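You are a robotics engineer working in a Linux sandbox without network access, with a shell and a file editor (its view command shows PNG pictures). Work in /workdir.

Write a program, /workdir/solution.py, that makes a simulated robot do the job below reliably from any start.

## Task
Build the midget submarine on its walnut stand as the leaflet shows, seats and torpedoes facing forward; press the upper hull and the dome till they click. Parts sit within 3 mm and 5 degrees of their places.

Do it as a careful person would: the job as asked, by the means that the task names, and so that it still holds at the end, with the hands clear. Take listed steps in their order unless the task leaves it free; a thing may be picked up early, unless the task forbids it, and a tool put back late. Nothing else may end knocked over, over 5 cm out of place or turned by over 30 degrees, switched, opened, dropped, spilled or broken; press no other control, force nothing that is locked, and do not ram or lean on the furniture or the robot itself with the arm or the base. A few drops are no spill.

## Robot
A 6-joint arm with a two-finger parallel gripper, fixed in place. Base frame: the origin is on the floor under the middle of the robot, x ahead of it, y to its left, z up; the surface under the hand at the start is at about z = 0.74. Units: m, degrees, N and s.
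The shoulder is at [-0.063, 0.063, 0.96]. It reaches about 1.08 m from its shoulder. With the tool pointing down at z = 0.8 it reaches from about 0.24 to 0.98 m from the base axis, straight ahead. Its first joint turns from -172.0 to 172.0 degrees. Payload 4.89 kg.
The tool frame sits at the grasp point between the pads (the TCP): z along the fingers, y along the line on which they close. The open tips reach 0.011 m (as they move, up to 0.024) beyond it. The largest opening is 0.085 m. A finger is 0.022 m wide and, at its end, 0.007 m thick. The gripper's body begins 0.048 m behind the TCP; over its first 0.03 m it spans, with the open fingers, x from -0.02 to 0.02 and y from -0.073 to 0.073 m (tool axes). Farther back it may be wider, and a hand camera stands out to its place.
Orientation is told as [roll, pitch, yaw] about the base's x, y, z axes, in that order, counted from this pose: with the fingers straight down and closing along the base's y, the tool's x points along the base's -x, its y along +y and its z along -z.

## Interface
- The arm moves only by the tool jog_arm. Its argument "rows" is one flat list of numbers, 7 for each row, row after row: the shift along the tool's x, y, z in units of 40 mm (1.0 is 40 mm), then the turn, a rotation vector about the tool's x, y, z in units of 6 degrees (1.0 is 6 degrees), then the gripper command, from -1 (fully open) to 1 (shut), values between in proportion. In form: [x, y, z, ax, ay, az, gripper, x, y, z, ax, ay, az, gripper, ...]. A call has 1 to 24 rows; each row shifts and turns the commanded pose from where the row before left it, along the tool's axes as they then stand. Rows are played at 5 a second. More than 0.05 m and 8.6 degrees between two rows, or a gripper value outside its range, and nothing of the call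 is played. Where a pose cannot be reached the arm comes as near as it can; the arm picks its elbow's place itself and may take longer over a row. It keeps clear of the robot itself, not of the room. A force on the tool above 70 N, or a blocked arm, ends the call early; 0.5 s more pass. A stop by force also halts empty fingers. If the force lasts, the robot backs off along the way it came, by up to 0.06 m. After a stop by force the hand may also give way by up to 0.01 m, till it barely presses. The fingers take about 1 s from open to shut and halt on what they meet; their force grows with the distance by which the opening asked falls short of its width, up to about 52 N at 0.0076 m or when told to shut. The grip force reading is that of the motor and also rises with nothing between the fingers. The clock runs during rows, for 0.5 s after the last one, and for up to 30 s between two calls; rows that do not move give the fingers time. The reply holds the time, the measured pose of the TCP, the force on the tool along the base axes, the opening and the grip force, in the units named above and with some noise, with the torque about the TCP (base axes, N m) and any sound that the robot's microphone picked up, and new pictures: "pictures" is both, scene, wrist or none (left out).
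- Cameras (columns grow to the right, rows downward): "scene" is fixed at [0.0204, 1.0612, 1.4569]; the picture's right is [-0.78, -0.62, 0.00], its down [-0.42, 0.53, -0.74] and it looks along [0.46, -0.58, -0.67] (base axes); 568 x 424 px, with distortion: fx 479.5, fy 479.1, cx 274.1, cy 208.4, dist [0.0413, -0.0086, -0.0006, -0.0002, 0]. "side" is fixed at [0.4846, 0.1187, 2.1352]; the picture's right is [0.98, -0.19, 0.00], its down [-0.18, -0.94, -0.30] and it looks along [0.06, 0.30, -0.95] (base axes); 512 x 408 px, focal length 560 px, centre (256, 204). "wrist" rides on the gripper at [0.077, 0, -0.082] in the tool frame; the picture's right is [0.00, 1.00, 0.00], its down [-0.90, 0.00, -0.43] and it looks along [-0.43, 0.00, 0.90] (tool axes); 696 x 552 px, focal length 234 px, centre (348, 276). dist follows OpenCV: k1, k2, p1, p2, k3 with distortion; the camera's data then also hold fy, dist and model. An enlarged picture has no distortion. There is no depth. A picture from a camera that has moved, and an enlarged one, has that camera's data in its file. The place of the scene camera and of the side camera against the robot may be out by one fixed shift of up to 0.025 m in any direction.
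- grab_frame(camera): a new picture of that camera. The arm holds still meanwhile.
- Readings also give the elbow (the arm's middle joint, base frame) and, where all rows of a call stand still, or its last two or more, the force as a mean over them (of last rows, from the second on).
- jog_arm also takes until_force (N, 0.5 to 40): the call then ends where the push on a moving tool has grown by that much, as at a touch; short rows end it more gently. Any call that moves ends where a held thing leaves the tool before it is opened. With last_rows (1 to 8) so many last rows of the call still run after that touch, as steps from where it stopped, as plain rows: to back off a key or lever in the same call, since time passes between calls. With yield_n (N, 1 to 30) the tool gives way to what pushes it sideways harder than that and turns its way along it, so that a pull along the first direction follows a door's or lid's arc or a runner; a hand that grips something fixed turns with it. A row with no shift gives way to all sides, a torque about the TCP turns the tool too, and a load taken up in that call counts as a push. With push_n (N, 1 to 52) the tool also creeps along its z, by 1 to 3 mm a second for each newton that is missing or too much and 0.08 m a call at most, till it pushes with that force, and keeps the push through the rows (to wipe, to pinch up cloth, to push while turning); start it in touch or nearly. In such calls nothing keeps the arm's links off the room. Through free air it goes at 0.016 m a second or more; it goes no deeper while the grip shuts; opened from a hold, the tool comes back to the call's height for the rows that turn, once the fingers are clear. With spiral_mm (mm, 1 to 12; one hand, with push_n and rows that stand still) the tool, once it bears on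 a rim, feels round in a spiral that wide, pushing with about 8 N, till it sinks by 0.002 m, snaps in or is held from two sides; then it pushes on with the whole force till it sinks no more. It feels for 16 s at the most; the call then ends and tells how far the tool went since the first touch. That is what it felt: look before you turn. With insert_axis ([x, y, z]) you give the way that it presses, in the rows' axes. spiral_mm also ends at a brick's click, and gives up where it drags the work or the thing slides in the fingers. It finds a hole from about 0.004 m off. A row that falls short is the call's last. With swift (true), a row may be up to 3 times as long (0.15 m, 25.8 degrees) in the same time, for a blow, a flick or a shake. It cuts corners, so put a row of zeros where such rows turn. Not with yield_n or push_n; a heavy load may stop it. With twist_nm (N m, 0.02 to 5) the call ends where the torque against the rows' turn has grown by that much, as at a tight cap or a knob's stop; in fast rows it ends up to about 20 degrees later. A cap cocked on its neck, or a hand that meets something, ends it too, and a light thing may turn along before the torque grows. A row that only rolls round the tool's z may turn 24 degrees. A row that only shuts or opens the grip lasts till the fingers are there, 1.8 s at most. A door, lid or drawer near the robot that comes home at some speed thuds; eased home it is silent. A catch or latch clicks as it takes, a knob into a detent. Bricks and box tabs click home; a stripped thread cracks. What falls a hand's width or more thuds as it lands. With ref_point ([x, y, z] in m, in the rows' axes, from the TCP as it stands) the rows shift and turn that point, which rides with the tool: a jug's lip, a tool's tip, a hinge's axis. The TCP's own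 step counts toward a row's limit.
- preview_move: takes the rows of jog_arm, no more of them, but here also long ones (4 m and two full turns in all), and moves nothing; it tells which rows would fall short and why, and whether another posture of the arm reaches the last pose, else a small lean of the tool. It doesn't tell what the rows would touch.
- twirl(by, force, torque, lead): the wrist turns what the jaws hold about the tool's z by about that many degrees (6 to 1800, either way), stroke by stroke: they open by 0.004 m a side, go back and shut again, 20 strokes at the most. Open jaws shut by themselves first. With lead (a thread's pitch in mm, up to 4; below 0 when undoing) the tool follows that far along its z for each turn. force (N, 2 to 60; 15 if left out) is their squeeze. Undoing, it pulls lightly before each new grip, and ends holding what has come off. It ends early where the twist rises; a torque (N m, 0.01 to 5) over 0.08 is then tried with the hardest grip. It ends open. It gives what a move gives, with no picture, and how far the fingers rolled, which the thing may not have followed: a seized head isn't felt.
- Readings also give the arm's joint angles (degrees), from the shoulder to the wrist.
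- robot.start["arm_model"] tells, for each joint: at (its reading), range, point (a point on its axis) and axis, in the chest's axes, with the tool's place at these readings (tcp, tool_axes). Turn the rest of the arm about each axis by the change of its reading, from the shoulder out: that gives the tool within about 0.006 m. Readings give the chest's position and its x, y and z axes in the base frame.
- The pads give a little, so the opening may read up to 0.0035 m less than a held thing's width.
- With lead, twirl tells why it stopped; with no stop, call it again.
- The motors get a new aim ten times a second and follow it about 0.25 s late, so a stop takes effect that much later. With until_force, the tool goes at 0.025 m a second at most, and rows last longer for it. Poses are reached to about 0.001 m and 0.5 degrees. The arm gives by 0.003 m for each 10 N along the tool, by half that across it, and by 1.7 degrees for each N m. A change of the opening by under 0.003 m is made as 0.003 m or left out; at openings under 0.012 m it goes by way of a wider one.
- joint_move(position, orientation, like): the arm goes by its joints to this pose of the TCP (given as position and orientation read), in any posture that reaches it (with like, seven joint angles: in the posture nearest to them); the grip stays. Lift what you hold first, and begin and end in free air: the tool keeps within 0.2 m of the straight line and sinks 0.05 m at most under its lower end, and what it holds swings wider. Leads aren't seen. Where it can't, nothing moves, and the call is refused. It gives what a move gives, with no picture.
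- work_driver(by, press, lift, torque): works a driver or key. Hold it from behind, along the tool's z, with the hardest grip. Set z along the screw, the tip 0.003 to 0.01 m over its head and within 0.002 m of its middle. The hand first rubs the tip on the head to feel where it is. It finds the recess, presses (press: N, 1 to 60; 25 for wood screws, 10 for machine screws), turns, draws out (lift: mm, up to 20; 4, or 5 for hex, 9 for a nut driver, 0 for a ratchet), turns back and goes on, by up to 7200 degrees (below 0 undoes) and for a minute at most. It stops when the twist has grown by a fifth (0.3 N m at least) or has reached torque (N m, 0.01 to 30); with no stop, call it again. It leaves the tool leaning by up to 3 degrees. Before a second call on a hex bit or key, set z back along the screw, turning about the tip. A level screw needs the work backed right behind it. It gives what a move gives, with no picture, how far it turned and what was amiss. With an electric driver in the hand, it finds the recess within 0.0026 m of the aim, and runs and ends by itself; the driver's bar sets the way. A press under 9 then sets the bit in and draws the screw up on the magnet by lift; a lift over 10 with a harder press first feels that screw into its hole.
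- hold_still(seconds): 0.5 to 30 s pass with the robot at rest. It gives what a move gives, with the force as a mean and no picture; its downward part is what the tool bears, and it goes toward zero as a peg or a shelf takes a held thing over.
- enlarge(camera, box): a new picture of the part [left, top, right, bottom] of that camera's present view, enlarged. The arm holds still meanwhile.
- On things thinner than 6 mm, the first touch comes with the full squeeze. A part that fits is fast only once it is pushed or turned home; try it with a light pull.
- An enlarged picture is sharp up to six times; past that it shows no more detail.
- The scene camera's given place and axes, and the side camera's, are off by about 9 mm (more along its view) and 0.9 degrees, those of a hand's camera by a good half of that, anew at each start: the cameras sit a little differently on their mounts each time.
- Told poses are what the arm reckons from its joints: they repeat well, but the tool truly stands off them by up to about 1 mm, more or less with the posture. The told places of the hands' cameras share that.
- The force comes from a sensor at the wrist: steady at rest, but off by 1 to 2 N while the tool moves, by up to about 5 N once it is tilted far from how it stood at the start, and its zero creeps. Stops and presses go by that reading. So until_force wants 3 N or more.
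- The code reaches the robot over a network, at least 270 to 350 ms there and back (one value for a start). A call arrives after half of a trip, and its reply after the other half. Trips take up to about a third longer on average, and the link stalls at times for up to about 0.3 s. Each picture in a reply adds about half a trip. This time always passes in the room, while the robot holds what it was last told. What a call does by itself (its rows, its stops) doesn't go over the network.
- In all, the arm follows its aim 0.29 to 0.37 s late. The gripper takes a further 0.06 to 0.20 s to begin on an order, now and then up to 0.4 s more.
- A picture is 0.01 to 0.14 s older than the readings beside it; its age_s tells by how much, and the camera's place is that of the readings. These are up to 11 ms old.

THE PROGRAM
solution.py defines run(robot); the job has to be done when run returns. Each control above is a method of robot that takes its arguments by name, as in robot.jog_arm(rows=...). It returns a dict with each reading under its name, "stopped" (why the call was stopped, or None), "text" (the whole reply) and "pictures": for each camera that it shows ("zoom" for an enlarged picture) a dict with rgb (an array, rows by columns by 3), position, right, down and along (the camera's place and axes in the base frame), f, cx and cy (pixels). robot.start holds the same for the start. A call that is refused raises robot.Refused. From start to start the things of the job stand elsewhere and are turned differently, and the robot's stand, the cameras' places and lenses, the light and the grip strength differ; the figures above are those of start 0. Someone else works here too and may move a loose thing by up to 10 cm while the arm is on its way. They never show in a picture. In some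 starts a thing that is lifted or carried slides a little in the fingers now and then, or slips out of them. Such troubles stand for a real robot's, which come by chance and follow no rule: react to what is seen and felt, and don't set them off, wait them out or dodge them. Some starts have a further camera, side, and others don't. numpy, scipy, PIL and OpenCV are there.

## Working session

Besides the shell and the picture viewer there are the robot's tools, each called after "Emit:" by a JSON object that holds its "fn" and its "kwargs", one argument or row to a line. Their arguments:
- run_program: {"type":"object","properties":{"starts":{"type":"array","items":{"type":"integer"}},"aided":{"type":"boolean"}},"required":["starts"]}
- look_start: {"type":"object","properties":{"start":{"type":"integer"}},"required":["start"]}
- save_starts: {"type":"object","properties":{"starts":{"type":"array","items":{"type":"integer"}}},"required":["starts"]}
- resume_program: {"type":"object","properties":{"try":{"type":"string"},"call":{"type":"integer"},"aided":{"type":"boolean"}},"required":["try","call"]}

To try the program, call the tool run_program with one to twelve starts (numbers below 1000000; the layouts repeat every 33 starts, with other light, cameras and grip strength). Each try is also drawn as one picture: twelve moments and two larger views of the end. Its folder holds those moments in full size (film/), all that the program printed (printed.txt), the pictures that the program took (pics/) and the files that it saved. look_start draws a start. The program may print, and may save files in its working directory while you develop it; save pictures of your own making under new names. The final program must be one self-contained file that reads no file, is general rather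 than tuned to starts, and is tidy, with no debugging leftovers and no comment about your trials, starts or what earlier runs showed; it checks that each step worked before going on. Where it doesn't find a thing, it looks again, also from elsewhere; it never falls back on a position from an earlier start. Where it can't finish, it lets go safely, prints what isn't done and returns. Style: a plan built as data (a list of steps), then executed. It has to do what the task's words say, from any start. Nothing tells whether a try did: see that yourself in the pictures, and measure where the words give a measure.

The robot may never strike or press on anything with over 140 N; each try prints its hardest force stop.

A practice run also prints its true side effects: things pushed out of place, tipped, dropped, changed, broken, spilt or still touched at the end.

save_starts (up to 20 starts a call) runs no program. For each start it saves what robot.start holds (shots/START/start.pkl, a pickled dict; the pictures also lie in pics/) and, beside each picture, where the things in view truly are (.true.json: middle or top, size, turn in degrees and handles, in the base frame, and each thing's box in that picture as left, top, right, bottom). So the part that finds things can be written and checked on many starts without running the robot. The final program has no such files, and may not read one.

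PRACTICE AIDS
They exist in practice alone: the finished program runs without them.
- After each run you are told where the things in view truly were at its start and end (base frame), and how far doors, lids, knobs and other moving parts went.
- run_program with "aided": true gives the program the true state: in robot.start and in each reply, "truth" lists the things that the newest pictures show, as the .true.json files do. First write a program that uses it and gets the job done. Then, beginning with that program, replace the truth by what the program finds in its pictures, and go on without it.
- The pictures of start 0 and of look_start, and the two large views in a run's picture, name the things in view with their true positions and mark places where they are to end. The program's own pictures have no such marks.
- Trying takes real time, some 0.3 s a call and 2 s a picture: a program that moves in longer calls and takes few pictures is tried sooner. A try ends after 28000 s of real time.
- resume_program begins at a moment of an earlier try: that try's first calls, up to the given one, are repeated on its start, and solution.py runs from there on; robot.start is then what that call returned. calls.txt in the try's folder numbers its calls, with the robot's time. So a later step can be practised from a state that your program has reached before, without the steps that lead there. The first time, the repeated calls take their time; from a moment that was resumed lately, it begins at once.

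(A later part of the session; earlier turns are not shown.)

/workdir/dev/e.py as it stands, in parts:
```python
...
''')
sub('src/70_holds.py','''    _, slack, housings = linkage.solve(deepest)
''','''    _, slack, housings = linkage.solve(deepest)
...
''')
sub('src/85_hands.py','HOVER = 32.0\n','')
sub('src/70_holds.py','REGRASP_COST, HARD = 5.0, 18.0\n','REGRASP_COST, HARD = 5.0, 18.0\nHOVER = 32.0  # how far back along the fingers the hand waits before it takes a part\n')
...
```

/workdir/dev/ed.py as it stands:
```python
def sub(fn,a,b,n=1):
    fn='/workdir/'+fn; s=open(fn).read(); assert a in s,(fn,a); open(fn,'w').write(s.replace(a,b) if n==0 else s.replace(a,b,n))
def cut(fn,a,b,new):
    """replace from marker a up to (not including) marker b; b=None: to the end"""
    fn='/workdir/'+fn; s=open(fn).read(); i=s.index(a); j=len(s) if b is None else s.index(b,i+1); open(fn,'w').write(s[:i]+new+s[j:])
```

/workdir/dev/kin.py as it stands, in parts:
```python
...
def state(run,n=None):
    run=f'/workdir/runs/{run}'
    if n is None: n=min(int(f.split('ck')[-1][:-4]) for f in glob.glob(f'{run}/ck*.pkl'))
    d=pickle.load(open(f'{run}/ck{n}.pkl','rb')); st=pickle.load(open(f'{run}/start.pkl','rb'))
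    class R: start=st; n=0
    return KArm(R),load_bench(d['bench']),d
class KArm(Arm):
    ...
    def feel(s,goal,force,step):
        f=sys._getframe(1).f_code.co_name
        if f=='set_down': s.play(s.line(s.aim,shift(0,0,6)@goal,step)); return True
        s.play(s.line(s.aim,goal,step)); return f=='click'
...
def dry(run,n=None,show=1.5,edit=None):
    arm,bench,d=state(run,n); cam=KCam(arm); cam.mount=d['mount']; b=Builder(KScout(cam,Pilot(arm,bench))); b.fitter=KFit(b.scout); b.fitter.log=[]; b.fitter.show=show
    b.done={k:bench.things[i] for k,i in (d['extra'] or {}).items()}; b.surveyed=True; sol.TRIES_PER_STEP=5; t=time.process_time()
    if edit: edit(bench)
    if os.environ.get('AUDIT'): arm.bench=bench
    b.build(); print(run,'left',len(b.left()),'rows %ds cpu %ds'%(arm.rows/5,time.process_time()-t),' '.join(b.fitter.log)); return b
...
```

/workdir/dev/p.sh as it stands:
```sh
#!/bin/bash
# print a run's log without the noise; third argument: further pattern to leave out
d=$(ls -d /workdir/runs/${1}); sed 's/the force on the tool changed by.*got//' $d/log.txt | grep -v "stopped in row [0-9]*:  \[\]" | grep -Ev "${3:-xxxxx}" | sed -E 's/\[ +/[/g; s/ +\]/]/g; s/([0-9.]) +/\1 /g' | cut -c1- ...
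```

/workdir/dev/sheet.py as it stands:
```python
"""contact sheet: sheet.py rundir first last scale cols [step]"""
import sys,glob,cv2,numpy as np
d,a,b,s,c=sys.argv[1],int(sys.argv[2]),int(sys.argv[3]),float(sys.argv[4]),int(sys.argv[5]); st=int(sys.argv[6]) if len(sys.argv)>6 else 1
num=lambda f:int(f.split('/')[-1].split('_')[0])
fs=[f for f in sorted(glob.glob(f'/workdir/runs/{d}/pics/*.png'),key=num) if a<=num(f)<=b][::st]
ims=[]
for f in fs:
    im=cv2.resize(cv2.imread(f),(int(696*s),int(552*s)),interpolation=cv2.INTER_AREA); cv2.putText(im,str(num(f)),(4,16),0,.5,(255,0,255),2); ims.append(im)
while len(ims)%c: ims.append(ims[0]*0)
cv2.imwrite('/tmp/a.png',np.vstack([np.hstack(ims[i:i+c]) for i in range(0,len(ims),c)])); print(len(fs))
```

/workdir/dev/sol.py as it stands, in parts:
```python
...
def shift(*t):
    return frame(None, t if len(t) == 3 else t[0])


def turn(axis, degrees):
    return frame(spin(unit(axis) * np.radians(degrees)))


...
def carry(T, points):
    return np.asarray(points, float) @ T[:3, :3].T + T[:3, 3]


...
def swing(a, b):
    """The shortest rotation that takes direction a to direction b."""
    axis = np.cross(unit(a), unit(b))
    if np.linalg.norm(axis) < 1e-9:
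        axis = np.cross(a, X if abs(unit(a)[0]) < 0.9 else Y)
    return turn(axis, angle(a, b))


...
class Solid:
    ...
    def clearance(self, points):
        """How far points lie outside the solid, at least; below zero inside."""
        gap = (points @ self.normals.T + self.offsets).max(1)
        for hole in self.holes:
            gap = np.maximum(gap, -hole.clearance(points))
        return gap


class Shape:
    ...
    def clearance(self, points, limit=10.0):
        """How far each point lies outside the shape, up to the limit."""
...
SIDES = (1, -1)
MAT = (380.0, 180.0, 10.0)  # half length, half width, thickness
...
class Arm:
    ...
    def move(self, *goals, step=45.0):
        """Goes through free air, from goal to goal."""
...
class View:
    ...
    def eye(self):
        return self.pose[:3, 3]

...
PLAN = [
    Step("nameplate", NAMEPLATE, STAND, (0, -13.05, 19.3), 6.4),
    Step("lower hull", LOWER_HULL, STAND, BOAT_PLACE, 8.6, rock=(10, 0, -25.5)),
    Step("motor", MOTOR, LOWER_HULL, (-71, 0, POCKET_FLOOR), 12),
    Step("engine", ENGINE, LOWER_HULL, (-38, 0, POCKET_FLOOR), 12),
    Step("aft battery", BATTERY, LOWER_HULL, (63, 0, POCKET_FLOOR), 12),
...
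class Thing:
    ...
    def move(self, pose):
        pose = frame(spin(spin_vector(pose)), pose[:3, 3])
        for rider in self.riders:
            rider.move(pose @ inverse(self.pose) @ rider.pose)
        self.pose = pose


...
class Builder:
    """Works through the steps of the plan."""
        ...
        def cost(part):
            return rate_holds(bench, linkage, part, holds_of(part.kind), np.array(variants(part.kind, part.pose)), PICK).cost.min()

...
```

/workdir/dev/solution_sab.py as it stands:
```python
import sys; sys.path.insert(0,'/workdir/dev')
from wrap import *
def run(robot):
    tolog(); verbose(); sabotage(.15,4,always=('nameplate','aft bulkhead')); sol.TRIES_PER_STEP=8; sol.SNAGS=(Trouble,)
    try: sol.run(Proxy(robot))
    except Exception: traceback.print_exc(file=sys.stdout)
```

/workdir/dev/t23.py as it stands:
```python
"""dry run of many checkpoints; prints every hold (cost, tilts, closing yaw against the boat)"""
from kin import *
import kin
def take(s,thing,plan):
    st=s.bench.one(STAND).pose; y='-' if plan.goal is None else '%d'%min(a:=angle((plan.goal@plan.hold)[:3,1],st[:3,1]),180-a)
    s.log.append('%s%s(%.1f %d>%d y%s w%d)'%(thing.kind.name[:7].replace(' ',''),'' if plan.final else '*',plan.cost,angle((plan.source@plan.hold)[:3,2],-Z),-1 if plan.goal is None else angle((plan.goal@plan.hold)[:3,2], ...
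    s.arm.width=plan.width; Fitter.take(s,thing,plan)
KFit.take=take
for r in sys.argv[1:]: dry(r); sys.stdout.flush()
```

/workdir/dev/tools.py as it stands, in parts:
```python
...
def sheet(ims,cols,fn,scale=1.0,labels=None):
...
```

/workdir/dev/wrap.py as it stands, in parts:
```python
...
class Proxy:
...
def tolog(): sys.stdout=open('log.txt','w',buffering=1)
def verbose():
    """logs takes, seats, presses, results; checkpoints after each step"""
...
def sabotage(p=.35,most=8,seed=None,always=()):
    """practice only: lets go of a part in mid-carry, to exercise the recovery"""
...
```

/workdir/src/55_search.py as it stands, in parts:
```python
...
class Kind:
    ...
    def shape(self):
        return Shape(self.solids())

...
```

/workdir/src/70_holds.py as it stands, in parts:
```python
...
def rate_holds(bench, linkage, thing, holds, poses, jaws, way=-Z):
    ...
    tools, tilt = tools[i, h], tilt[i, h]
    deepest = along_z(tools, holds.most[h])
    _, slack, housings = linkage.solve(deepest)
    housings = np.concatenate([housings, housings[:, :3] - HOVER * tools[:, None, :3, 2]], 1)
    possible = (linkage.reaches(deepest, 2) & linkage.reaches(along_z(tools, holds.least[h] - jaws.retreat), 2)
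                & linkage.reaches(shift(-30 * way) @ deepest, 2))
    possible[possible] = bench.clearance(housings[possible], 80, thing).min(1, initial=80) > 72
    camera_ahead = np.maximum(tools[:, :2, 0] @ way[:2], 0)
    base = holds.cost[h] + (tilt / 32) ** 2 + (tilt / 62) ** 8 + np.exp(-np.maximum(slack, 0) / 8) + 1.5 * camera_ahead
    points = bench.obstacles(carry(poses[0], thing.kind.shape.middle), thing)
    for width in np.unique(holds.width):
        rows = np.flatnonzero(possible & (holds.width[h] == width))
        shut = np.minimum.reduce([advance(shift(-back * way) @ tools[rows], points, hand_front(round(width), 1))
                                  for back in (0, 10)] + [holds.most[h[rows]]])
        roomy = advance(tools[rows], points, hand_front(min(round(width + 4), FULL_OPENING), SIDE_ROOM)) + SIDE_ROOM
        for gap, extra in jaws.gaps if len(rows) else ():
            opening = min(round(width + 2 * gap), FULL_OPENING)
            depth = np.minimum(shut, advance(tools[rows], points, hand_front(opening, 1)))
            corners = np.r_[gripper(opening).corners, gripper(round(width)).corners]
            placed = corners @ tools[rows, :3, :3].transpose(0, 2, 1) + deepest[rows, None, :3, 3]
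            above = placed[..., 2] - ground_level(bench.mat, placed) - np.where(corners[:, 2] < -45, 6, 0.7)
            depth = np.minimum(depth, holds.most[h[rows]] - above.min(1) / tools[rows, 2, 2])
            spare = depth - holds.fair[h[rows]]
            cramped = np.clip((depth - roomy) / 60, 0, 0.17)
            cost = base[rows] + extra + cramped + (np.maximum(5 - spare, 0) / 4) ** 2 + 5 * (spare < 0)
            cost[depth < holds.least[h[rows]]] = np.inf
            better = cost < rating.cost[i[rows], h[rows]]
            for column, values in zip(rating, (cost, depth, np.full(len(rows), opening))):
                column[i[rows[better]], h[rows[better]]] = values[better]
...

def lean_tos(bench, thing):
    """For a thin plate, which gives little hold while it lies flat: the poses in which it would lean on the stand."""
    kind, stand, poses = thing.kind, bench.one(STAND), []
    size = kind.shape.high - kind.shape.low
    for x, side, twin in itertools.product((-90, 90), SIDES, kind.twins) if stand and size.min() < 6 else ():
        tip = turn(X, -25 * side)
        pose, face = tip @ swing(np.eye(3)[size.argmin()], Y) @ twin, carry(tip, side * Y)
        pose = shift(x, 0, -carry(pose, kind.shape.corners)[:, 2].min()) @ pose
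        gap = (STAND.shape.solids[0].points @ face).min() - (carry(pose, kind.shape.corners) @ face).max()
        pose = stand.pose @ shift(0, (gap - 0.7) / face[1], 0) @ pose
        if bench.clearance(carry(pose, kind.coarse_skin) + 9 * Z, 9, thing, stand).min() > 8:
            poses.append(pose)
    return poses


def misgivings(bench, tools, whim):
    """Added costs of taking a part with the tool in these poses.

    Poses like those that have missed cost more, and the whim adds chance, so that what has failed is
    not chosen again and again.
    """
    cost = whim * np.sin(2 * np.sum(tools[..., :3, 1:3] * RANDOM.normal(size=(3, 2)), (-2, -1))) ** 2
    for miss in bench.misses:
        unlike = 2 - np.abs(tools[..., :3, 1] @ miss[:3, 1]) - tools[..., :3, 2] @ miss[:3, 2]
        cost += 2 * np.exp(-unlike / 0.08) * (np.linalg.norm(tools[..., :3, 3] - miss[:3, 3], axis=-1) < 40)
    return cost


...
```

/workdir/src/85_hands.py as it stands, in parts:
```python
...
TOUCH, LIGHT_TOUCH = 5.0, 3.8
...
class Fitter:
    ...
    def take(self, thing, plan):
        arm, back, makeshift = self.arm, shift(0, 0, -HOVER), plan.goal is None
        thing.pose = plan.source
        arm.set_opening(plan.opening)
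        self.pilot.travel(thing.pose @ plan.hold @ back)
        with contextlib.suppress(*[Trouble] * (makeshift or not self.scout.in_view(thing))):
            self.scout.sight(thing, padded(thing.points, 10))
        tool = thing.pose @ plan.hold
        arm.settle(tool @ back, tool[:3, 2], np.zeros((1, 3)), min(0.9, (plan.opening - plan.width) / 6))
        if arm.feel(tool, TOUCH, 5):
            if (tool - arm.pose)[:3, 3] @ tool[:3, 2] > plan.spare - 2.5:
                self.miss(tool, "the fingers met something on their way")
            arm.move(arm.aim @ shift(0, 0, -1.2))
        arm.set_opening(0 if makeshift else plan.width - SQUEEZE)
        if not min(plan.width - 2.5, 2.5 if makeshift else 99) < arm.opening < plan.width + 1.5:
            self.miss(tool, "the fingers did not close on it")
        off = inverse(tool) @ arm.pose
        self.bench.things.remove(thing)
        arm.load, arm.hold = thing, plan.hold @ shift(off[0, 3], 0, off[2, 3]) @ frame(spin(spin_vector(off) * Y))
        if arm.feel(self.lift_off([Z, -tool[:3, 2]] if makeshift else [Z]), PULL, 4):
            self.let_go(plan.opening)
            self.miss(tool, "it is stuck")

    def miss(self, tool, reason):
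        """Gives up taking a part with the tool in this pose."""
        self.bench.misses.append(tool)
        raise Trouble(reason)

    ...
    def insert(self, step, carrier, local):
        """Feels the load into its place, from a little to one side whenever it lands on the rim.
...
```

View /tmp/a.png

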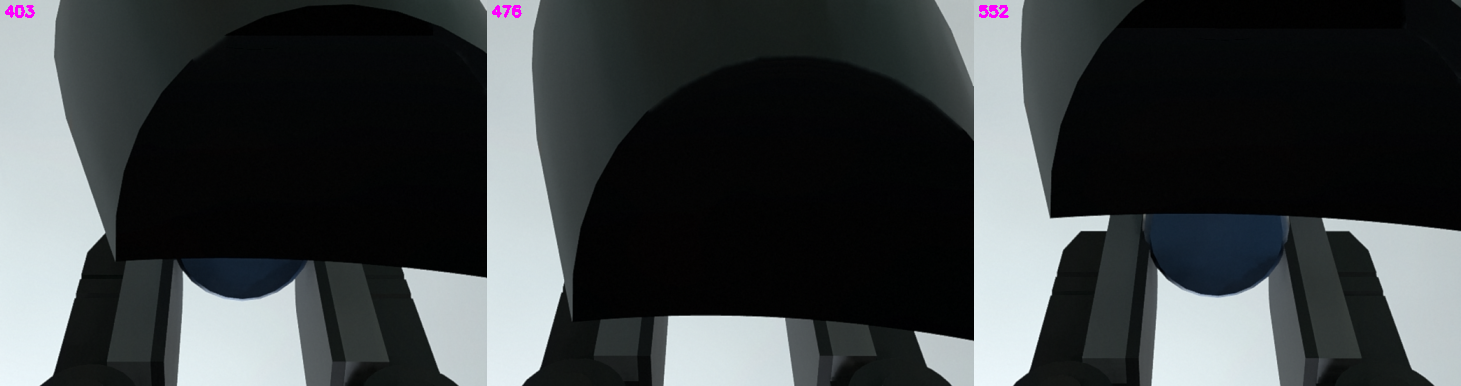

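```bash
cd /workdir; dev/p.sh 034_start3349 230 | grep -E -A3 "^TAKE (nameplate|bulkhead) final 0" | grep -v "^--" | cut -c1-200 | head -36; dev/p.sh 034_start3353 230 | grep -E -A3 "^TAKE bulkhead final 0" | head -8;  grep -n -i "70 N\|force on the tool" runs/034_start3349/log.txt | grep -v "changed by" | cut -c1-330 | head
```

```text
TAKE nameplate final 0 cost 27.6 w 23.4 open 28/33 tilt 0>0 tip [9.3 1.3 11.7] axis [0. 0. 1.] #125 t=242
    sight nameplate #129: t[-0.45 0.01 0.02] r[0. 0.14 -0.] sup 0.84 len 238
nameplate: the fingers met something on their way
    align whole #176: t[0.19 -0.22 -0.] r[0. 0. 0.01] sup 0.84 len 1495
TAKE nameplate final 0 cost 3.6 w 70.9 open 81/-1 tilt 3>-1 tip [-0.4 0.4 2.6] axis [1. -0. -0.] #185 t=383
    sight nameplate #188: t[0.4 -0. 0.05] r[-0. -0.01 0.] sup 0.76 len 267
   #190 jog_arm t=398.3 {} 2 [549. 274.8 777.9] [-0.3, 3.8, -134.8] F [-1.3, 0.2, 2.4] M [-0.06, 0.01, -0.01] op 0.0 28.4 | stopped in row 1: the held thing left the tool; the commanded pose is now th
nameplate: the fingers did not close on it
TAKE nameplate final 0 cost 6.1 w 71.0 open 81/-1 tilt 3>-1 tip [-0.5 -0. 2.6] axis [1. -0. -0.] #243 t=488
    sight nameplate #247: t[0.22 -0.01 -0.18] r[-0. 0.12 -0.] sup 0.64 len 290
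nameplate: the fingers did not close on it
    seek air mast 0.76 [190. 24. 6.] tilt 82
TAKE nameplate final 0 cost 29.6 w 23.4 open 28/33 tilt 0>0 tip [0. 1.1 11.7] axis [0. -0. -1.] #304 t=608
    sight nameplate #308: t[-0.25 -0.03 -0.06] r[-0. -0.01 0.] sup 0.88 len 272
nameplate: the fingers did not close on it
    seek nameplate 0.79 [148. -38. 2.] tilt 88
TAKE nameplate final 0 cost 23.6 w 70.0 open 80/80 tilt 29>35 tip [0. -4.2 8.7] axis [1. 0. 0.] #365 t=758
    sight nameplate #368: t[0.16 0.05 0.78] r[-0. -0.13 0.] sup 0.66 len 204
    held: op 70.0 f 37.8
    load #373 t[0.2 -0.21 -0.33] r[-0.14 0.03 -0.08] 0.91/208 | t[0.14 -0.12 -0.45] r[-1.11 0.02 -0.18] 0.73/208 | t[0.1 -6.12 0.33] r[-15.72 0.04 -0.17] 0.94/207 |
TAKE bulkhead final 0 cost 3.8 w 33.1 open 43/-1 tilt 0>-1 tip [-1.2 12.3 16.7] axis [-0. -0. 1.] #787 t=1795
    sight bulkhead #791: t[0.02 0.16 0.22] r[-0.01 0. -0.] sup 0.84 len 164
   #793 jog_arm t=1814.1 {} 2 [513.8 544.6 777.9] [0.0, 0.4, 44.8] F [-1.8, -0.3, 5.7] M [-0.12, -0.06, -0.05] op 0.0 29.2 | stopped in row 2: the force on the tool passed its limit at 70 N (the readi
   #793 ODD ['stops so far: 1, the hardest at 70 N'] ['stops so far', 'stopped in row 2']
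TAKE bulkhead final 0 cost 4.9 w 34.9 open 45/-1 tilt 0>-1 tip [-1.2 11.6 18.3] axis [-0. -0. 1.] #856 t=1938
   #857 ODD ['stops so far: 1, the hardest at 70 N'] ['stops so far']
   #858 ODD ['stops so far: 1, the hardest at 70 N'] ['stops so far']
   #859 ODD ['stops so far: 1, the hardest at 70 N'] ['stops so far']
TAKE bulkhead final 0 cost 43.3 w 39.0 open 49/49 tilt 29>29 tip [4. 0. 7.1] axis [0. -1. -0.] #877 t=1996
   #878 ODD ['stops so far: 1, the hardest at 70 N'] ['stops so far']
   #879 ODD ['stops so far: 1, the hardest at 70 N'] ['stops so far']
   #880 ODD ['stops so far: 1, the hardest at 70 N'] ['stops so far']
TAKE bulkhead final 0 cost 44.6 w 39.0 open 49/49 tilt 0>45 tip [-1.5 0. 15.5] axis [0. -1. -0.] #906 t=2092
   #907 ODD ['stops so far: 1, the hardest at 70 N'] ['stops so far']
   #908 ODD ['stops so far: 1, the hardest at 70 N'] ['stops so far']
    sight bulkhead #909: t[-0.01 -0.21 -0.21] r[0.08 0. 0.] sup 0.84 len 191
TAKE bulkhead final 0 cost 54.1 w 31.9 open 42/42 tilt 0>0 tip [-1.3 0. 15.9] axis [0. 0. 1.] #692 t=1537
    sight bulkhead #695: t[-0. -0.01 -0.2] r[0. -0. 0.] sup 0.82 len 155
aft bulkhead: the fingers did not close on it
    seek bulkhead 0.88 [-107. 112. 2.] tilt 89
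--
TAKE bulkhead final 0 cost 56.2 w 31.9 open 42/42 tilt 0>0 tip [-1.2 0. 15.9] axis [0. 0. 1.] #762 t=1713
    sight bulkhead #765: t[0.01 0.01 -0.06] r[0.01 -0. 0.] sup 0.81 len 155
    held: op 31.6 f 32.2
232:   #793 jog_arm t=1814.1 {} 2 [513.8 544.6 777.9] [0.0, 0.4, 44.8] F [-1.8, -0.3, 5.7] M [-0.12, -0.06, -0.05] op 0.0 29.2 | stopped in row 2: the force on the tool passed its limit at 70 N (the readings are from after the stop); the commanded pose is now the measured one [] 
233:   #793 ODD ['stops so far: 1, the hardest at 70 N'] ['stops so far', 'stopped in row 2']
235:   #794 ODD ['stops so far: 1, the hardest at 70 N'] ['stops so far']
236:   #795 ODD ['stops so far: 1, the hardest at 70 N'] ['stops so far']
237:   #796 ODD ['stops so far: 1, the hardest at 70 N'] ['stops so far']
238:   #797 ODD ['stops so far: 1, the hardest at 70 N'] ['stops so far']
239:   #799 ODD ['stops so far: 1, the hardest at 70 N'] ['stops so far']
240:   #800 ODD ['stops so far: 1, the hardest at 70 N'] ['stops so far']
241:   #802 ODD ['stops so far: 1, the hardest at 70 N'] ['stops so far']
242:   #804 ODD ['stops so far: 1, the hardest at 70 N'] ['stops so far']
```

```bash
cd /workdir; grep -n "^class Kind" -A62 src/*.py | cut -d- -f3- | cut -c1-170; grep -n "def ground_level" -A8 src/*.py; grep -n "^WALLS\|^MAT " src/*.py
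```

```text
src/55_search.py:106:class Kind:
    """A sort of thing: its shape, how it looks and rests, the turns that leave it the same, and whether it can tip."""

    def __init__(self, name, solids, grips=(), twins=(), axle=None, tips=True):
        self.name, self.solids, self.axle, self.grips, self.tips = name, solids, axle, grips, tips
        self.twins = [np.eye(4), *twins]

    @cached_property
    def shape(self):
        return Shape(self.solids())

    @property
    def small(self):
        return self.shape.radius < 60

    @cached_property
    def outermost(self):
        return self.shape.corners[np.unique((SIGHTS @ self.shape.corners.T).argmax(1))]

    @cached_property
    def fine_skin(self):
        return self.shape.skin(2.5)

    @cached_property
    def coarse_skin(self):
        return self.shape.skin(8.0)

    @cached_property
    def balance(self):
        """The centre of the shape's volume."""
        points = np.stack(np.meshgrid(*np.linspace(self.shape.low, self.shape.high, 22)[1:-1].T), -1).reshape(-1, 3)
        return points[self.shape.clearance(points, 1.0) < 0].mean(0)

    @cached_property
    def footings(self):
        """The directions in which it can rest on a plane, and by how many degrees it may tilt on each."""
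        hull = Solid(self.shape.corners, "mat")
        found = []
        for k, normal in enumerate(hull.normals):
            ends = hull.points[hull.edges[(hull.edges[:, 2:] == k).any(1), :2]] - self.balance
            height = ends[0, 0] @ normal
            outward = unit(np.cross(ends[:, 1] - ends[:, 0], normal))
            outward *= np.sign(np.sum(outward * (ends[:, 0] - ends.mean((0, 1))), 1))[:, None]
            found.append((normal, np.degrees(np.arctan2(np.sum(outward * ends[:, 0], 1).min(), height))))
        return [(normal, margin) for normal, margin in found if margin > 0]

    @cached_property
    def looks(self):
        """From each sight: points on the visible surface about the middle, their paints, and the area."""
        shape, found = self.shape, []
        for sight in SIGHTS:
            axes = swing(Z, sight)[:3, :3]
            eye = shape.middle + sight * (200 + 2 * shape.radius)
            flat = (shape.corners - shape.middle) @ axes[:, :2]
            hull = cv2.convexHull(flat.astype(np.float32))
            pitch = np.sqrt(cv2.contourArea(hull) / 400)
            grid = np.meshgrid(*[np.arange(low - pitch / 2, high + pitch, pitch) for low, high in zip(flat.min(0), flat.max(0))])
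            grid = np.stack(grid, -1).reshape(-1, 2) @ axes[:, :2].T
            rays = unit(shape.middle + grid + RANDOM.uniform(-0.3, 0.3, grid.shape) * pitch - eye)
            depth, paint, _ = shape.cast(eye, rays)
            hits = np.flatnonzero(paint >= 0)
            chosen = np.resize(RANDOM.permutation(hits), 300)
            found.append((eye + rays[chosen] * depth[chosen, None] - shape.middle, paint[chosen], len(hits) * pitch ** 2))
src/55_search.py:100:def ground_level(mat, points):
src/55_search.py-101-    """The height of the mat or of the table under each point."""
src/55_search.py-102-    on_mat = (np.abs(carry(inverse(mat), points)[..., :2]) < MAT[:2]).all(-1)
src/55_search.py-103-    return mat[2, 3] - MAT[2] * ~on_mat
src/55_search.py-104-
src/55_search.py-105-
src/55_search.py-106-class Kind:
src/55_search.py-107-    """A sort of thing: its shape, how it looks and rests, the turns that leave it the same, and whether it can tip."""
src/55_search.py-108-
src/20_kit.py:27:MAT = (380.0, 180.0, 10.0)  # half length, half width, thickness
src/20_kit.py:28:WALLS = (600.0, 545.0)  # how far the table goes from the mat's middle to the right and to the back
```

```bash
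cd /workdir/dev; cat > /tmp/e4.py <<'E'
import sys; sys.path.insert(0,'/workdir/dev')
from ed import *
sub('src/55_search.py','''    @cached_property
    def outermost(self):''','''    @property
    def thin(self):
        return (self.shape.high - self.shape.low).min() < 6

    @cached_property
    def outermost(self):''')
cut('src/70_holds.py','def lean_tos(','def misgivings(','''def lean_tos(bench, thing):
    """For a thin plate, which gives little hold while it lies flat: the poses in which it would lean on an end of the mat."""
    kind, tip, poses = thing.kind, turn(X, -14), []
    upright, face = swing(np.eye(3)[np.argmin(kind.shape.high - kind.shape.low)], Y), carry(tip, Y)
    for side, y, twin in itertools.product(SIDES, (-130, -30, 70), kind.twins) if kind.thin else ():
        pose = tip @ upright @ twin
        pose = shift(0, 0, -MAT[2] - carry(pose, kind.shape.corners)[:, 2].min()) @ pose
        gap = -(carry(pose, kind.shape.corners) @ face).max()
        pose = bench.mat @ shift(side * MAT[0], y, 0) @ turn(Z, 90 * side) @ shift(0, (gap - 0.6) / face[1], 0) @ pose
        if bench.clearance(carry(pose, kind.coarse_skin) + 20 * Z, 20, thing).min() > 19:
            poses.append(pose)
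    return poses


''')
sub('src/70_holds.py','''    base = holds.cost[h] + (tilt / 32) ** 2 + (tilt / 62) ** 8 + np.exp(-np.maximum(slack, 0) / 8) + 1.5 * camera_ahead
''','''    camera_under = np.maximum(-tools[:, 2, 0] - 0.77, 0)
    base = (holds.cost[h] + (tilt / 32) ** 2 + (tilt / 62) ** 8 + np.exp(-np.maximum(slack, 0) / 8)
            + 1.5 * camera_ahead + 60 * camera_under)
    over_ground = -0.3 if thing.kind.thin else 0.7
''')
sub('src/70_holds.py','np.where(corners[:, 2] < -45, 6, 0.7)','np.where(corners[:, 2] < -45, 6, over_ground)')
sub('src/85_hands.py','''        if arm.feel(tool, TOUCH, 5):
            if (tool - arm.pose)[:3, 3] @ tool[:3, 2] > plan.spare - 2.5:
                self.miss(tool, "the fingers met something on their way")
            arm.move(arm.aim @ shift(0, 0, -1.2))
''','''        if arm.feel(tool, TOUCH, 5) and (tool - arm.pose)[:3, 3] @ tool[:3, 2] > max(plan.spare - 2, 1.2):
            self.miss(tool, "the fingers met something on their way")
''')
E
python /tmp/e4.py; cd ..; ./build.sh; cd dev; cat > t25.py <<'E'
"""dry run of one step from a checkpoint, with the loose part laid flat where it is recorded: t25.py run ck kind"""
from kin import *
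import t23
def go(run,n,name):
    arm,bench,d=state(run,n); PL=sol.PLAN[:]; sol.PLAN[:]=PL[:len(d['extra'] or {})+1]; dry(run,n,0); sol.PLAN[:]=PL
E
cat > t25.py <<'E'
"""dry run of one step from checkpoints: t25.py run:ck ..."""
from kin import *
for a in sys.argv[1:]:
    run,n=a.split(':'); arm,bench,d=state(run,int(n)); PL=sol.PLAN[:]; sol.PLAN[:]=PL[:len(d['extra'] or {})+1]; dry(run,int(n),-1); sol.PLAN[:]=PL
E
ls ../runs/034_start3346/ck* ../runs/034_start3349/ck* ../runs/034_start3353/ck* ../runs/034_start3352/ck* | sed 's/.*start//; s/.pkl//' | tr '\n' ' '; export OMP_NUM_THREADS=1; AUDIT=1 python t25.py 034_start3344:515 034_start3346:386 2>&1 | cut -c1-250
```

```text
3346/ck116 3346/ck144 3346/ck282 3346/ck325 3346/ck386 3346/ck459 3346/ck535 3346/ck609 3346/ck61 3346/ck685 3346/ck759 3346/ck833 3349/ck117 3349/ck176 3349/ck235 3349/ck295 3349/ck356 3349/ck376 3349/ck408 3349/ck479 3349/ck504 3349/ck529 3349/ck588 3349/ck61 3349/ck613 3349/ck638 3349/ck664 3349/ck684 3349/ck715 3349/ck779 3349/ck848 3349/ck869 3349/ck890 3349/ck917 3349/ck946 3349/ck973 3352/ck113 3352/ck138 3352/ck181 3352/ck242 3352/ck264 3352/ck284 3352/ck309 3352/ck335 3352/ck366 3352/ck386 3352/ck406 3352/ck432 3352/ck459 3352/ck483 3352/ck542 3352/ck562 3352/ck582 3352/ck60 3352/ck609 3352/ck636 3352/ck664 3352/ck693 3353/ck117 3353/ck142 3353/ck196 3353/ck260 3353/ck285 3353/ck354 3353/ck378 3353/ck405 3353/ck425 3353/ck446 3353/ck510 3353/ck531 3353/ck564 3353/ck590 3353/ck61 3353/ck619 3353/ck683 3353/ck753 3353/ck773 3353/ck793 3353/ck822 3353/ck851 3353/ck879 034_start3344 left 0 rows 108s cpu 28s bulkhead*(20.6 1>0 w31/42) bulkhead*(10.1 45>30 w39/49) bulkhead(1.4 14>14 w39/49)
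034_start3346 left 0 rows 79s cpu 7s motor*(17.9 15>74 w21/31) motor(0.1 0>0 w21/31)
```

```bash
cd /workdir
cat > solution.py <<'E'
import sys; sys.path.insert(0,'/workdir/dev')
from wrap import *
def run(robot):
    tolog(); verbose(); sabotage(.12,5,always=('nameplate','aft bulkhead','fore bulkhead')); sol.TRIES_PER_STEP=8; sol.SNAGS=(Trouble,); sol.PLAN[:]=sol.PLAN[:10]; Builder.flaws=lambda s:[]
    try: sol.run(Proxy(robot))
    except Exception: traceback.print_exc(file=sys.stdout)
E
```

```text
(no output)
```

Emit:
{"fn": "run_program", "kwargs": {
  "starts": [3353,3349,3352,3346,3344,3333,3336,3345]
}}

```text
start 3353: the program ran to its end; ended at 1915 s after 813 calls; force stops 0; side effects: none; picture: runs/035_start3353/film.png
truly, at the start (base frame, m): lower hull middle [0.199, 0.529, 0.77], turned -45.0 degrees; blue electric motor middle [0.283, 0.587, 0.764], turned 19.0 degrees; green diesel engine middle [0.313, 0.635, 0.764], turned 80.0 degrees; cream bulkhead middle [0.341, 0.758, 0.766], turned -45.0 degrees; crew seat middle [0.352, 0.692, 0.764], turned 94.0 degrees; red battery bank middle [0.146, 0.72, 0.762], turned -76.0 degrees; cream bulkhead middle [0.291, 0.808, 0.766], turned -45.0 degrees; crew seat middle [0.209, 0.704, 0.764], turned -8.0 degrees; red battery bank middle [0.232, 0.872, 0.753], turned 51.0 degrees; conning tower middle [0.563, 0.351, 0.769], turned -127.0 degrees; silver periscope middle [0.673, 0.32, 0.785], turned -45.0 degrees; black air mast middle [0.59, 0.234, 0.772], turned -96.0 degrees; bow casing middle [0.67, 0.161, 0.749], turned -142.0 degrees; tail fin middle [0.649, 0.366, 0.767], turned 24.0 degrees; ring propeller middle [0.554, 0.257, 0.764], turned 154.0 degrees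; red-nosed torpedo middle [0.443, 0.656, 0.765], turned -45.0 degrees
truly, at the end (base frame, m): lower hull middle [0.439, 0.507, 0.807], turned -45.0 degrees; blue electric motor middle [0.395, 0.552, 0.823], turned 135.0 degrees; green diesel engine middle [0.418, 0.528, 0.823], turned 135.0 degrees; cream bulkhead middle [0.434, 0.512, 0.825], turned -45.0 degrees; crew seat middle [0.446, 0.5, 0.823], turned -45.0 degrees; red battery bank middle [0.49, 0.457, 0.822], turned -45.0 degrees; cream bulkhead middle [0.047, 0.657, 0.748], turned -45.0 degrees; crew seat middle [0.464, 0.483, 0.823], turned -45.0 degrees; red battery bank middle [0.512, 0.436, 0.821], turned -45.0 degrees; conning tower middle [0.563, 0.351, 0.769], turned -127.0 degrees; silver periscope middle [0.673, 0.32, 0.785], turned -45.0 degrees; black air mast middle [0.591, 0.234, 0.772], turned -96.0 degrees; bow casing middle [0.67, 0.161, 0.749], turned -142.0 degrees; tail fin middle [0.649, 0.366, 0.767], turned 24.0 degrees; ring propeller middle [0.554, 0.257, 0.764], turned 154.0 degrees; red-nosed torpedo middle [0.443, 0.656, 0.765], turned -45.0 degrees

start 3349: the program ran to its end; ended at 2054 s after 761 calls; force stops 0; side effects: none; picture: runs/035_start3349/film.png
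truly, at the start (base frame, m): lower hull middle [0.175, 0.559, 0.77], turned -43.0 degrees; blue electric motor middle [0.363, 0.421, 0.764], turned -79.0 degrees; green diesel engine middle [0.315, 0.642, 0.764], turned 81.0 degrees; cream bulkhead middle [0.412, 0.687, 0.766], turned -45.0 degrees; crew seat middle [0.322, 0.33, 0.764], turned 97.0 degrees; red battery bank middle [0.241, 0.692, 0.762], turned 139.0 degrees; cream bulkhead middle [0.362, 0.737, 0.766], turned -45.0 degrees; crew seat middle [0.441, 0.747, 0.751], turned 29.0 degrees; red battery bank middle [0.371, 0.701, 0.762], turned 50.0 degrees; conning tower middle [0.751, 0.191, 0.769], turned 132.0 degrees; silver periscope middle [0.744, 0.249, 0.785], turned -45.0 degrees; black air mast middle [0.602, 0.256, 0.772], turned 135.0 degrees; bow casing middle [0.675, 0.269, 0.756], turned 157.0 degrees; tail fin middle [0.672, 0.108, 0.767], turned 161.0 degrees; ring propeller middle [0.721, 0.31, 0.764], turned 0.0 degrees; red-nosed torpedo middle [0.513, 0.586, 0.765], turned -45.0 degrees
truly, at the end (base frame, m): lower hull middle [0.51, 0.437, 0.807], turned -45.0 degrees; blue electric motor middle [0.465, 0.481, 0.823], turned -45.0 degrees; green diesel engine middle [0.489, 0.458, 0.823], turned 135.0 degrees; cream bulkhead middle [0.108, 0.594, 0.742], turned 104.0 degrees; crew seat middle [0.517, 0.43, 0.823], turned -45.0 degrees; red battery bank middle [0.582, 0.365, 0.821], turned 135.0 degrees; cream bulkhead middle [0.506, 0.441, 0.825], turned -45.0 degrees; crew seat middle [0.535, 0.412, 0.823], turned -45.0 degrees; red battery bank middle [0.561, 0.386, 0.822], turned 135.0 degrees; conning tower middle [0.751, 0.191, 0.769], turned 132.0 degrees; silver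 periscope middle [0.744, 0.249, 0.785], turned -45.0 degrees; black air mast middle [0.602, 0.256, 0.772], turned 135.0 degrees; bow casing middle [0.675, 0.269, 0.756], turned 157.0 degrees; tail fin middle [0.672, 0.108, 0.767], turned 161.0 degrees; ring propeller middle [0.721, 0.31, 0.764], turned 0.0 degrees; red-nosed torpedo middle [0.513, 0.586, 0.765], turned -45.0 degrees

start 3352: the program ran to its end; ended at 2070 s after 860 calls; force stops 0; side effects: none; picture: runs/035_start3352/film.png
truly, at the start (base frame, m): lower hull middle [0.376, 0.494, 0.77], turned -45.0 degrees; blue electric motor middle [0.325, 0.673, 0.764], turned -130.0 degrees; green diesel engine middle [0.408, 0.688, 0.764], turned -162.0 degrees; cream bulkhead middle [0.518, 0.723, 0.766], turned -45.0 degrees; crew seat middle [0.384, 0.735, 0.764], turned 32.0 degrees; red battery bank middle [0.524, 0.785, 0.753], turned -35.0 degrees; cream bulkhead middle [0.468, 0.772, 0.766], turned -45.0 degrees; crew seat middle [0.479, 0.592, 0.764], turned 109.0 degrees; red battery bank middle [0.532, 0.647, 0.762], turned -64.0 degrees; conning tower middle [0.765, 0.37, 0.769], turned 49.0 degrees; silver periscope middle [0.85, 0.284, 0.785], turned -45.0 degrees; black air mast middle [0.878, 0.374, 0.772], turned 68.0 degrees; bow casing middle [0.888, 0.193, 0.756], turned 139.0 degrees; tail fin middle [0.973, 0.255, 0.761], turned -8.0 degrees; ring propeller middle [0.938, 0.301, 0.764], turned 132.0 degrees; red-nosed torpedo middle [0.619, 0.621, 0.765], turned -45.0 degrees
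truly, at the end (base frame, m): lower hull middle [0.615, 0.47, 0.807], turned -45.0 degrees; blue electric motor middle [0.57, 0.515, 0.823], turned -45.0 degrees; green diesel engine middle [0.593, 0.492, 0.823], turned 135.0 degrees; cream bulkhead middle [0.304, 0.681, 0.752], turned -86.0 degrees; crew seat middle [0.639, 0.446, 0.823], turned -45.0 degrees; red battery bank middle [0.686, 0.398, 0.821], turned -45.0 degrees; cream bulkhead middle [0.611, 0.475, 0.825], turned -45.0 degrees; crew seat middle [0.622, 0.463, 0.823], turned -45.0 degrees; red battery bank middle [0.665, 0.419, 0.822], turned -45.0 degrees; conning tower middle [0.765, 0.37, 0.769], turned 49.0 degrees; silver periscope middle [0.85, 0.284, 0.785], turned -45.0 degrees; black air mast middle [0.878, 0.374, 0.772], turned 68.0 degrees; bow casing middle [0.889, 0.193, 0.756], turned 138.0 degrees; tail fin middle [0.98, 0.223, 0.745], turned 4.0 degrees; ring propeller middle [0.938, 0.301, 0.764], turned 132.0 degrees; red-nosed torpedo middle [0.619, 0.621, 0.765], turned -45.0 degrees

start 3346: the program ran to its end; ended at 1786 s after 706 calls; force stops 0; side effects: none; picture: runs/035_start3346/film.png
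truly, at the start (base frame, m): lower hull middle [0.235, 0.564, 0.77], turned -45.0 degrees; blue electric motor middle [0.364, 0.643, 0.764], turned -21.0 degrees; green diesel engine middle [0.243, 0.813, 0.764], turned -50.0 degrees; cream bulkhead middle [0.376, 0.793, 0.766], turned -45.0 degrees; crew seat middle [0.424, 0.454, 0.764], turned -38.0 degrees; red battery bank middle [0.298, 0.863, 0.762], turned -14.0 degrees; cream bulkhead middle [0.327, 0.843, 0.766], turned -45.0 degrees; crew seat middle [0.411, 0.696, 0.764], turned -133.0 degrees; red battery bank middle [0.33, 0.68, 0.762], turned 164.0 degrees; conning tower middle [0.601, 0.285, 0.769], turned -45.0 degrees; silver periscope middle [0.709, 0.355, 0.785], turned -45.0 degrees; black air mast middle [0.572, 0.373, 0.772], turned 136.0 degrees; bow casing middle [0.781, 0.301, 0.756], turned -77.0 degrees; tail fin middle [0.705, 0.416, 0.767], turned -134.0 degrees; ring propeller middle [0.472, 0.411, 0.764], turned 18.0 degrees; red-nosed torpedo middle [0.478, 0.692, 0.765], turned -45.0 degrees
truly, at the end (base frame, m): lower hull middle [0.473, 0.541, 0.807], turned -45.0 degrees; blue electric motor middle [0.429, 0.586, 0.823], turned -45.0 degrees; green diesel engine middle [0.452, 0.562, 0.823], turned -45.0 degrees; cream bulkhead middle [0.469, 0.545, 0.825], turned -45.0 degrees; crew seat middle [0.481, 0.534, 0.823], turned -45.0 degrees; red battery bank middle [0.545, 0.469, 0.821], turned -45.0 degrees; cream bulkhead middle [0.078, 0.693, 0.747], turned -48.0 degrees; crew seat middle [0.498, 0.516, 0.823], turned -45.0 degrees; red battery bank middle [0.523, 0.491, 0.822], turned 135.0 degrees; conning tower middle [0.602, 0.285, 0.769], turned -45.0 degrees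; silver periscope middle [0.709, 0.355, 0.785], turned -45.0 degrees; black air mast middle [0.572, 0.373, 0.772], turned 136.0 degrees; bow casing middle [0.781, 0.301, 0.756], turned -77.0 degrees; tail fin middle [0.705, 0.417, 0.767], turned -134.0 degrees; ring propeller middle [0.472, 0.411, 0.764], turned 18.0 degrees; red-nosed torpedo middle [0.478, 0.692, 0.765], turned -45.0 degrees

start 3344: the program ran to its end; ended at 1905 s after 876 calls; force stops 0; side effects: none; picture: runs/035_start3344/film.png
truly, at the start (base frame, m): lower hull middle [0.27, 0.6, 0.77], turned -45.0 degrees; blue electric motor middle [0.416, 0.765, 0.764], turned 10.0 degrees; green diesel engine middle [0.37, 0.786, 0.764], turned 36.0 degrees; cream bulkhead middle [0.412, 0.829, 0.766], turned -45.0 degrees; crew seat middle [0.271, 0.912, 0.751], turned -67.0 degrees; red battery bank middle [0.38, 0.672, 0.762], turned -21.0 degrees; cream bulkhead middle [0.362, 0.878, 0.766], turned -45.0 degrees; crew seat middle [0.347, 0.954, 0.758], turned 172.0 degrees; red battery bank middle [0.272, 0.757, 0.762], turned 82.0 degrees; conning tower middle [0.637, 0.321, 0.769], turned -45.0 degrees; silver periscope middle [0.744, 0.39, 0.785], turned -45.0 degrees; black air mast middle [0.677, 0.469, 0.772], turned 138.0 degrees; bow casing middle [0.682, 0.36, 0.756], turned -45.0 degrees; tail fin middle [0.823, 0.372, 0.767], turned -157.0 degrees; ring propeller middle [0.47, 0.466, 0.764], turned 30.0 degrees; red-nosed torpedo middle [0.513, 0.727, 0.765], turned -45.0 degrees
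truly, at the end (base frame, m): lower hull middle [0.51, 0.578, 0.807], turned -45.0 degrees; blue electric motor middle [0.465, 0.623, 0.823], turned -45.0 degrees; green diesel engine middle [0.489, 0.599, 0.823], turned -45.0 degrees; cream bulkhead middle [0.459, 0.656, 0.787], turned -28.0 degrees; crew seat middle [0.517, 0.572, 0.823], turned -44.0 degrees; red battery bank middle [0.561, 0.528, 0.822], turned -45.0 degrees; cream bulkhead middle [0.362, 0.878, 0.766], turned -45.0 degrees; crew seat middle [0.535, 0.554, 0.823], turned -44.0 degrees; red battery bank middle [0.583, 0.507, 0.821], turned 135.0 degrees; conning tower middle [0.637, 0.321, 0.769], turned -45.0 degrees; silver periscope middle [0.744, 0.39, 0.785], turned -45.0 degrees; black air mast middle [0.677, 0.469, 0.772], turned 138.0 degrees; bow casing middle [0.682, 0.36, 0.756], turned -45.0 degrees; tail fin middle [0.823, 0.372, 0.767], turned -157.0 degrees; ring propeller middle [0.47, 0.466, 0.764], turned 30.0 degrees; red-nosed torpedo middle [0.514, 0.728, 0.765], turned -45.0 degrees

start 3333: the program ran to its end; ended at 1659 s after 682 calls; force stops 0; side effects: none; picture: runs/035_start3333/film.png
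truly, at the start (base frame, m): lower hull middle [0.315, 0.592, 0.77], turned -45.0 degrees; blue electric motor middle [0.395, 0.797, 0.764], turned -160.0 degrees; green diesel engine middle [0.451, 0.709, 0.764], turned 129.0 degrees; cream bulkhead middle [0.482, 0.829, 0.766], turned -45.0 degrees; crew seat middle [0.349, 0.688, 0.764], turned 70.0 degrees; red battery bank middle [0.338, 0.83, 0.762], turned -11.0 degrees; cream bulkhead middle [0.433, 0.878, 0.766], turned -45.0 degrees; crew seat middle [0.274, 0.792, 0.764], turned -160.0 degrees; red battery bank middle [0.391, 0.883, 0.762], turned 142.0 degrees; conning tower middle [0.718, 0.444, 0.769], turned 26.0 degrees; silver periscope middle [0.815, 0.39, 0.785], turned -45.0 degrees; black air mast middle [0.689, 0.565, 0.772], turned 142.0 degrees; bow casing middle [0.734, 0.331, 0.756], turned -31.0 degrees; tail fin middle [0.96, 0.455, 0.748], turned -116.0 degrees; ring propeller middle [0.867, 0.414, 0.764], turned -67.0 degrees; red-nosed torpedo middle [0.584, 0.727, 0.765], turned -45.0 degrees
truly, at the end (base frame, m): lower hull middle [0.581, 0.578, 0.807], turned -45.0 degrees; blue electric motor middle [0.536, 0.623, 0.823], turned 135.0 degrees; green diesel engine middle [0.56, 0.6, 0.823], turned 135.0 degrees; cream bulkhead middle [0.197, 0.718, 0.752], turned -77.0 degrees; crew seat middle [0.588, 0.571, 0.823], turned -45.0 degrees; red battery bank middle [0.63, 0.528, 0.822], turned -45.0 degrees; cream bulkhead middle [0.576, 0.583, 0.825], turned -45.0 degrees; crew seat middle [0.605, 0.554, 0.823], turned -47.0 degrees; red battery bank middle [0.652, 0.506, 0.821], turned 134.0 degrees; conning tower middle [0.718, 0.444, 0.769], turned 26.0 degrees; silver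 periscope middle [0.815, 0.39, 0.785], turned -45.0 degrees; black air mast middle [0.689, 0.565, 0.772], turned 142.0 degrees; bow casing middle [0.734, 0.331, 0.756], turned -31.0 degrees; tail fin middle [0.96, 0.455, 0.748], turned -116.0 degrees; ring propeller middle [0.867, 0.414, 0.764], turned -67.0 degrees; red-nosed torpedo middle [0.584, 0.727, 0.765], turned -45.0 degrees

start 3336: the program ran to its end; ended at 2069 s after 889 calls; force stops 0; side effects: none; picture: runs/035_start3336/film.png
truly, at the start (base frame, m): lower hull middle [0.341, 0.6, 0.77], turned -45.0 degrees; blue electric motor middle [0.363, 0.735, 0.764], turned -66.0 degrees; green diesel engine middle [0.281, 0.796, 0.764], turned 32.0 degrees; cream bulkhead middle [0.482, 0.829, 0.766], turned -45.0 degrees; crew seat middle [0.444, 0.781, 0.764], turned 54.0 degrees; red battery bank middle [0.465, 0.725, 0.762], turned 1.0 degrees; cream bulkhead middle [0.433, 0.878, 0.766], turned -45.0 degrees; crew seat middle [0.443, 0.954, 0.751], turned 39.0 degrees; red battery bank middle [0.383, 0.813, 0.762], turned 78.0 degrees; conning tower middle [0.782, 0.23, 0.769], turned 141.0 degrees; silver periscope middle [0.815, 0.39, 0.785], turned -45.0 degrees; black air mast middle [0.794, 0.459, 0.772], turned 110.0 degrees; bow casing middle [0.918, 0.419, 0.756], turned 144.0 degrees; tail fin middle [0.896, 0.29, 0.745], turned -134.0 degrees; ring propeller middle [0.694, 0.351, 0.764], turned 9.0 degrees; red-nosed torpedo middle [0.584, 0.727, 0.765], turned -45.0 degrees
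truly, at the end (base frame, m): lower hull middle [0.58, 0.578, 0.807], turned -45.0 degrees; blue electric motor middle [0.535, 0.622, 0.823], turned -45.0 degrees; green diesel engine middle [0.559, 0.599, 0.823], turned -45.0 degrees; cream bulkhead middle [0.197, 0.719, 0.752], turned -69.0 degrees; crew seat middle [0.587, 0.571, 0.823], turned -45.0 degrees; red battery bank middle [0.63, 0.527, 0.822], turned -45.0 degrees; cream bulkhead middle [0.575, 0.582, 0.825], turned -45.0 degrees; crew seat middle [0.605, 0.553, 0.823], turned -45.0 degrees; red battery bank middle [0.652, 0.505, 0.821], turned 134.0 degrees; conning tower middle [0.782, 0.23, 0.769], turned 141.0 degrees; silver periscope middle [0.815, 0.39, 0.785], turned -45.0 degrees; black air mast middle [0.794, 0.459, 0.772], turned 110.0 degrees; bow casing middle [0.918, 0.419, 0.756], turned 144.0 degrees; tail fin middle [0.896, 0.29, 0.745], turned -134.0 degrees; ring propeller middle [0.694, 0.352, 0.764], turned 9.0 degrees; red-nosed torpedo middle [0.584, 0.727, 0.765], turned -46.0 degrees

start 3345: the program ran to its end; ended at 1861 s after 842 calls; force stops 0; side effects: none; picture: runs/035_start3345/film.png
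truly, at the start (base frame, m): lower hull middle [0.376, 0.564, 0.77], turned -45.0 degrees; blue electric motor middle [0.421, 0.804, 0.764], turned -40.0 degrees; green diesel engine middle [0.387, 0.753, 0.764], turned -112.0 degrees; cream bulkhead middle [0.518, 0.793, 0.766], turned -45.0 degrees; crew seat middle [0.508, 0.837, 0.764], turned 111.0 degrees; red battery bank middle [0.311, 0.805, 0.754], turned 111.0 degrees; cream bulkhead middle [0.468, 0.843, 0.766], turned -45.0 degrees; crew seat middle [0.422, 0.866, 0.764], turned -83.0 degrees; red battery bank middle [0.477, 0.615, 0.762], turned 97.0 degrees; conning tower middle [0.738, 0.31, 0.769], turned -23.0 degrees; silver periscope middle [0.85, 0.355, 0.785], turned -45.0 degrees; black air mast middle [0.891, 0.263, 0.762], turned 101.0 degrees; bow casing middle [0.782, 0.383, 0.756], turned 94.0 degrees; tail fin middle [0.935, 0.362, 0.767], turned -45.0 degrees; ring propeller middle [0.886, 0.346, 0.764], turned -9.0 degrees; red-nosed torpedo middle [0.619, 0.692, 0.765], turned -45.0 degrees
truly, at the end (base frame, m): lower hull middle [0.617, 0.543, 0.807], turned -45.0 degrees; blue electric motor middle [0.572, 0.587, 0.823], turned -45.0 degrees; green diesel engine middle [0.595, 0.564, 0.823], turned -45.0 degrees; cream bulkhead middle [0.555, 0.626, 0.787], turned -35.0 degrees; crew seat middle [0.623, 0.536, 0.823], turned -45.0 degrees; red battery bank middle [0.689, 0.471, 0.821], turned -45.0 degrees; cream bulkhead middle [0.468, 0.843, 0.766], turned -45.0 degrees; crew seat middle [0.642, 0.518, 0.823], turned -45.0 degrees; red battery bank middle [0.667, 0.493, 0.822], turned 135.0 degrees; conning tower middle [0.738, 0.31, 0.769], turned -23.0 degrees; silver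 periscope middle [0.85, 0.355, 0.785], turned -45.0 degrees; black air mast middle [0.891, 0.263, 0.762], turned 101.0 degrees; bow casing middle [0.782, 0.383, 0.756], turned 94.0 degrees; tail fin middle [0.935, 0.362, 0.767], turned -45.0 degrees; ring propeller middle [0.886, 0.346, 0.764], turned -9.0 degrees; red-nosed torpedo middle [0.619, 0.692, 0.765], turned -45.0 degrees
```

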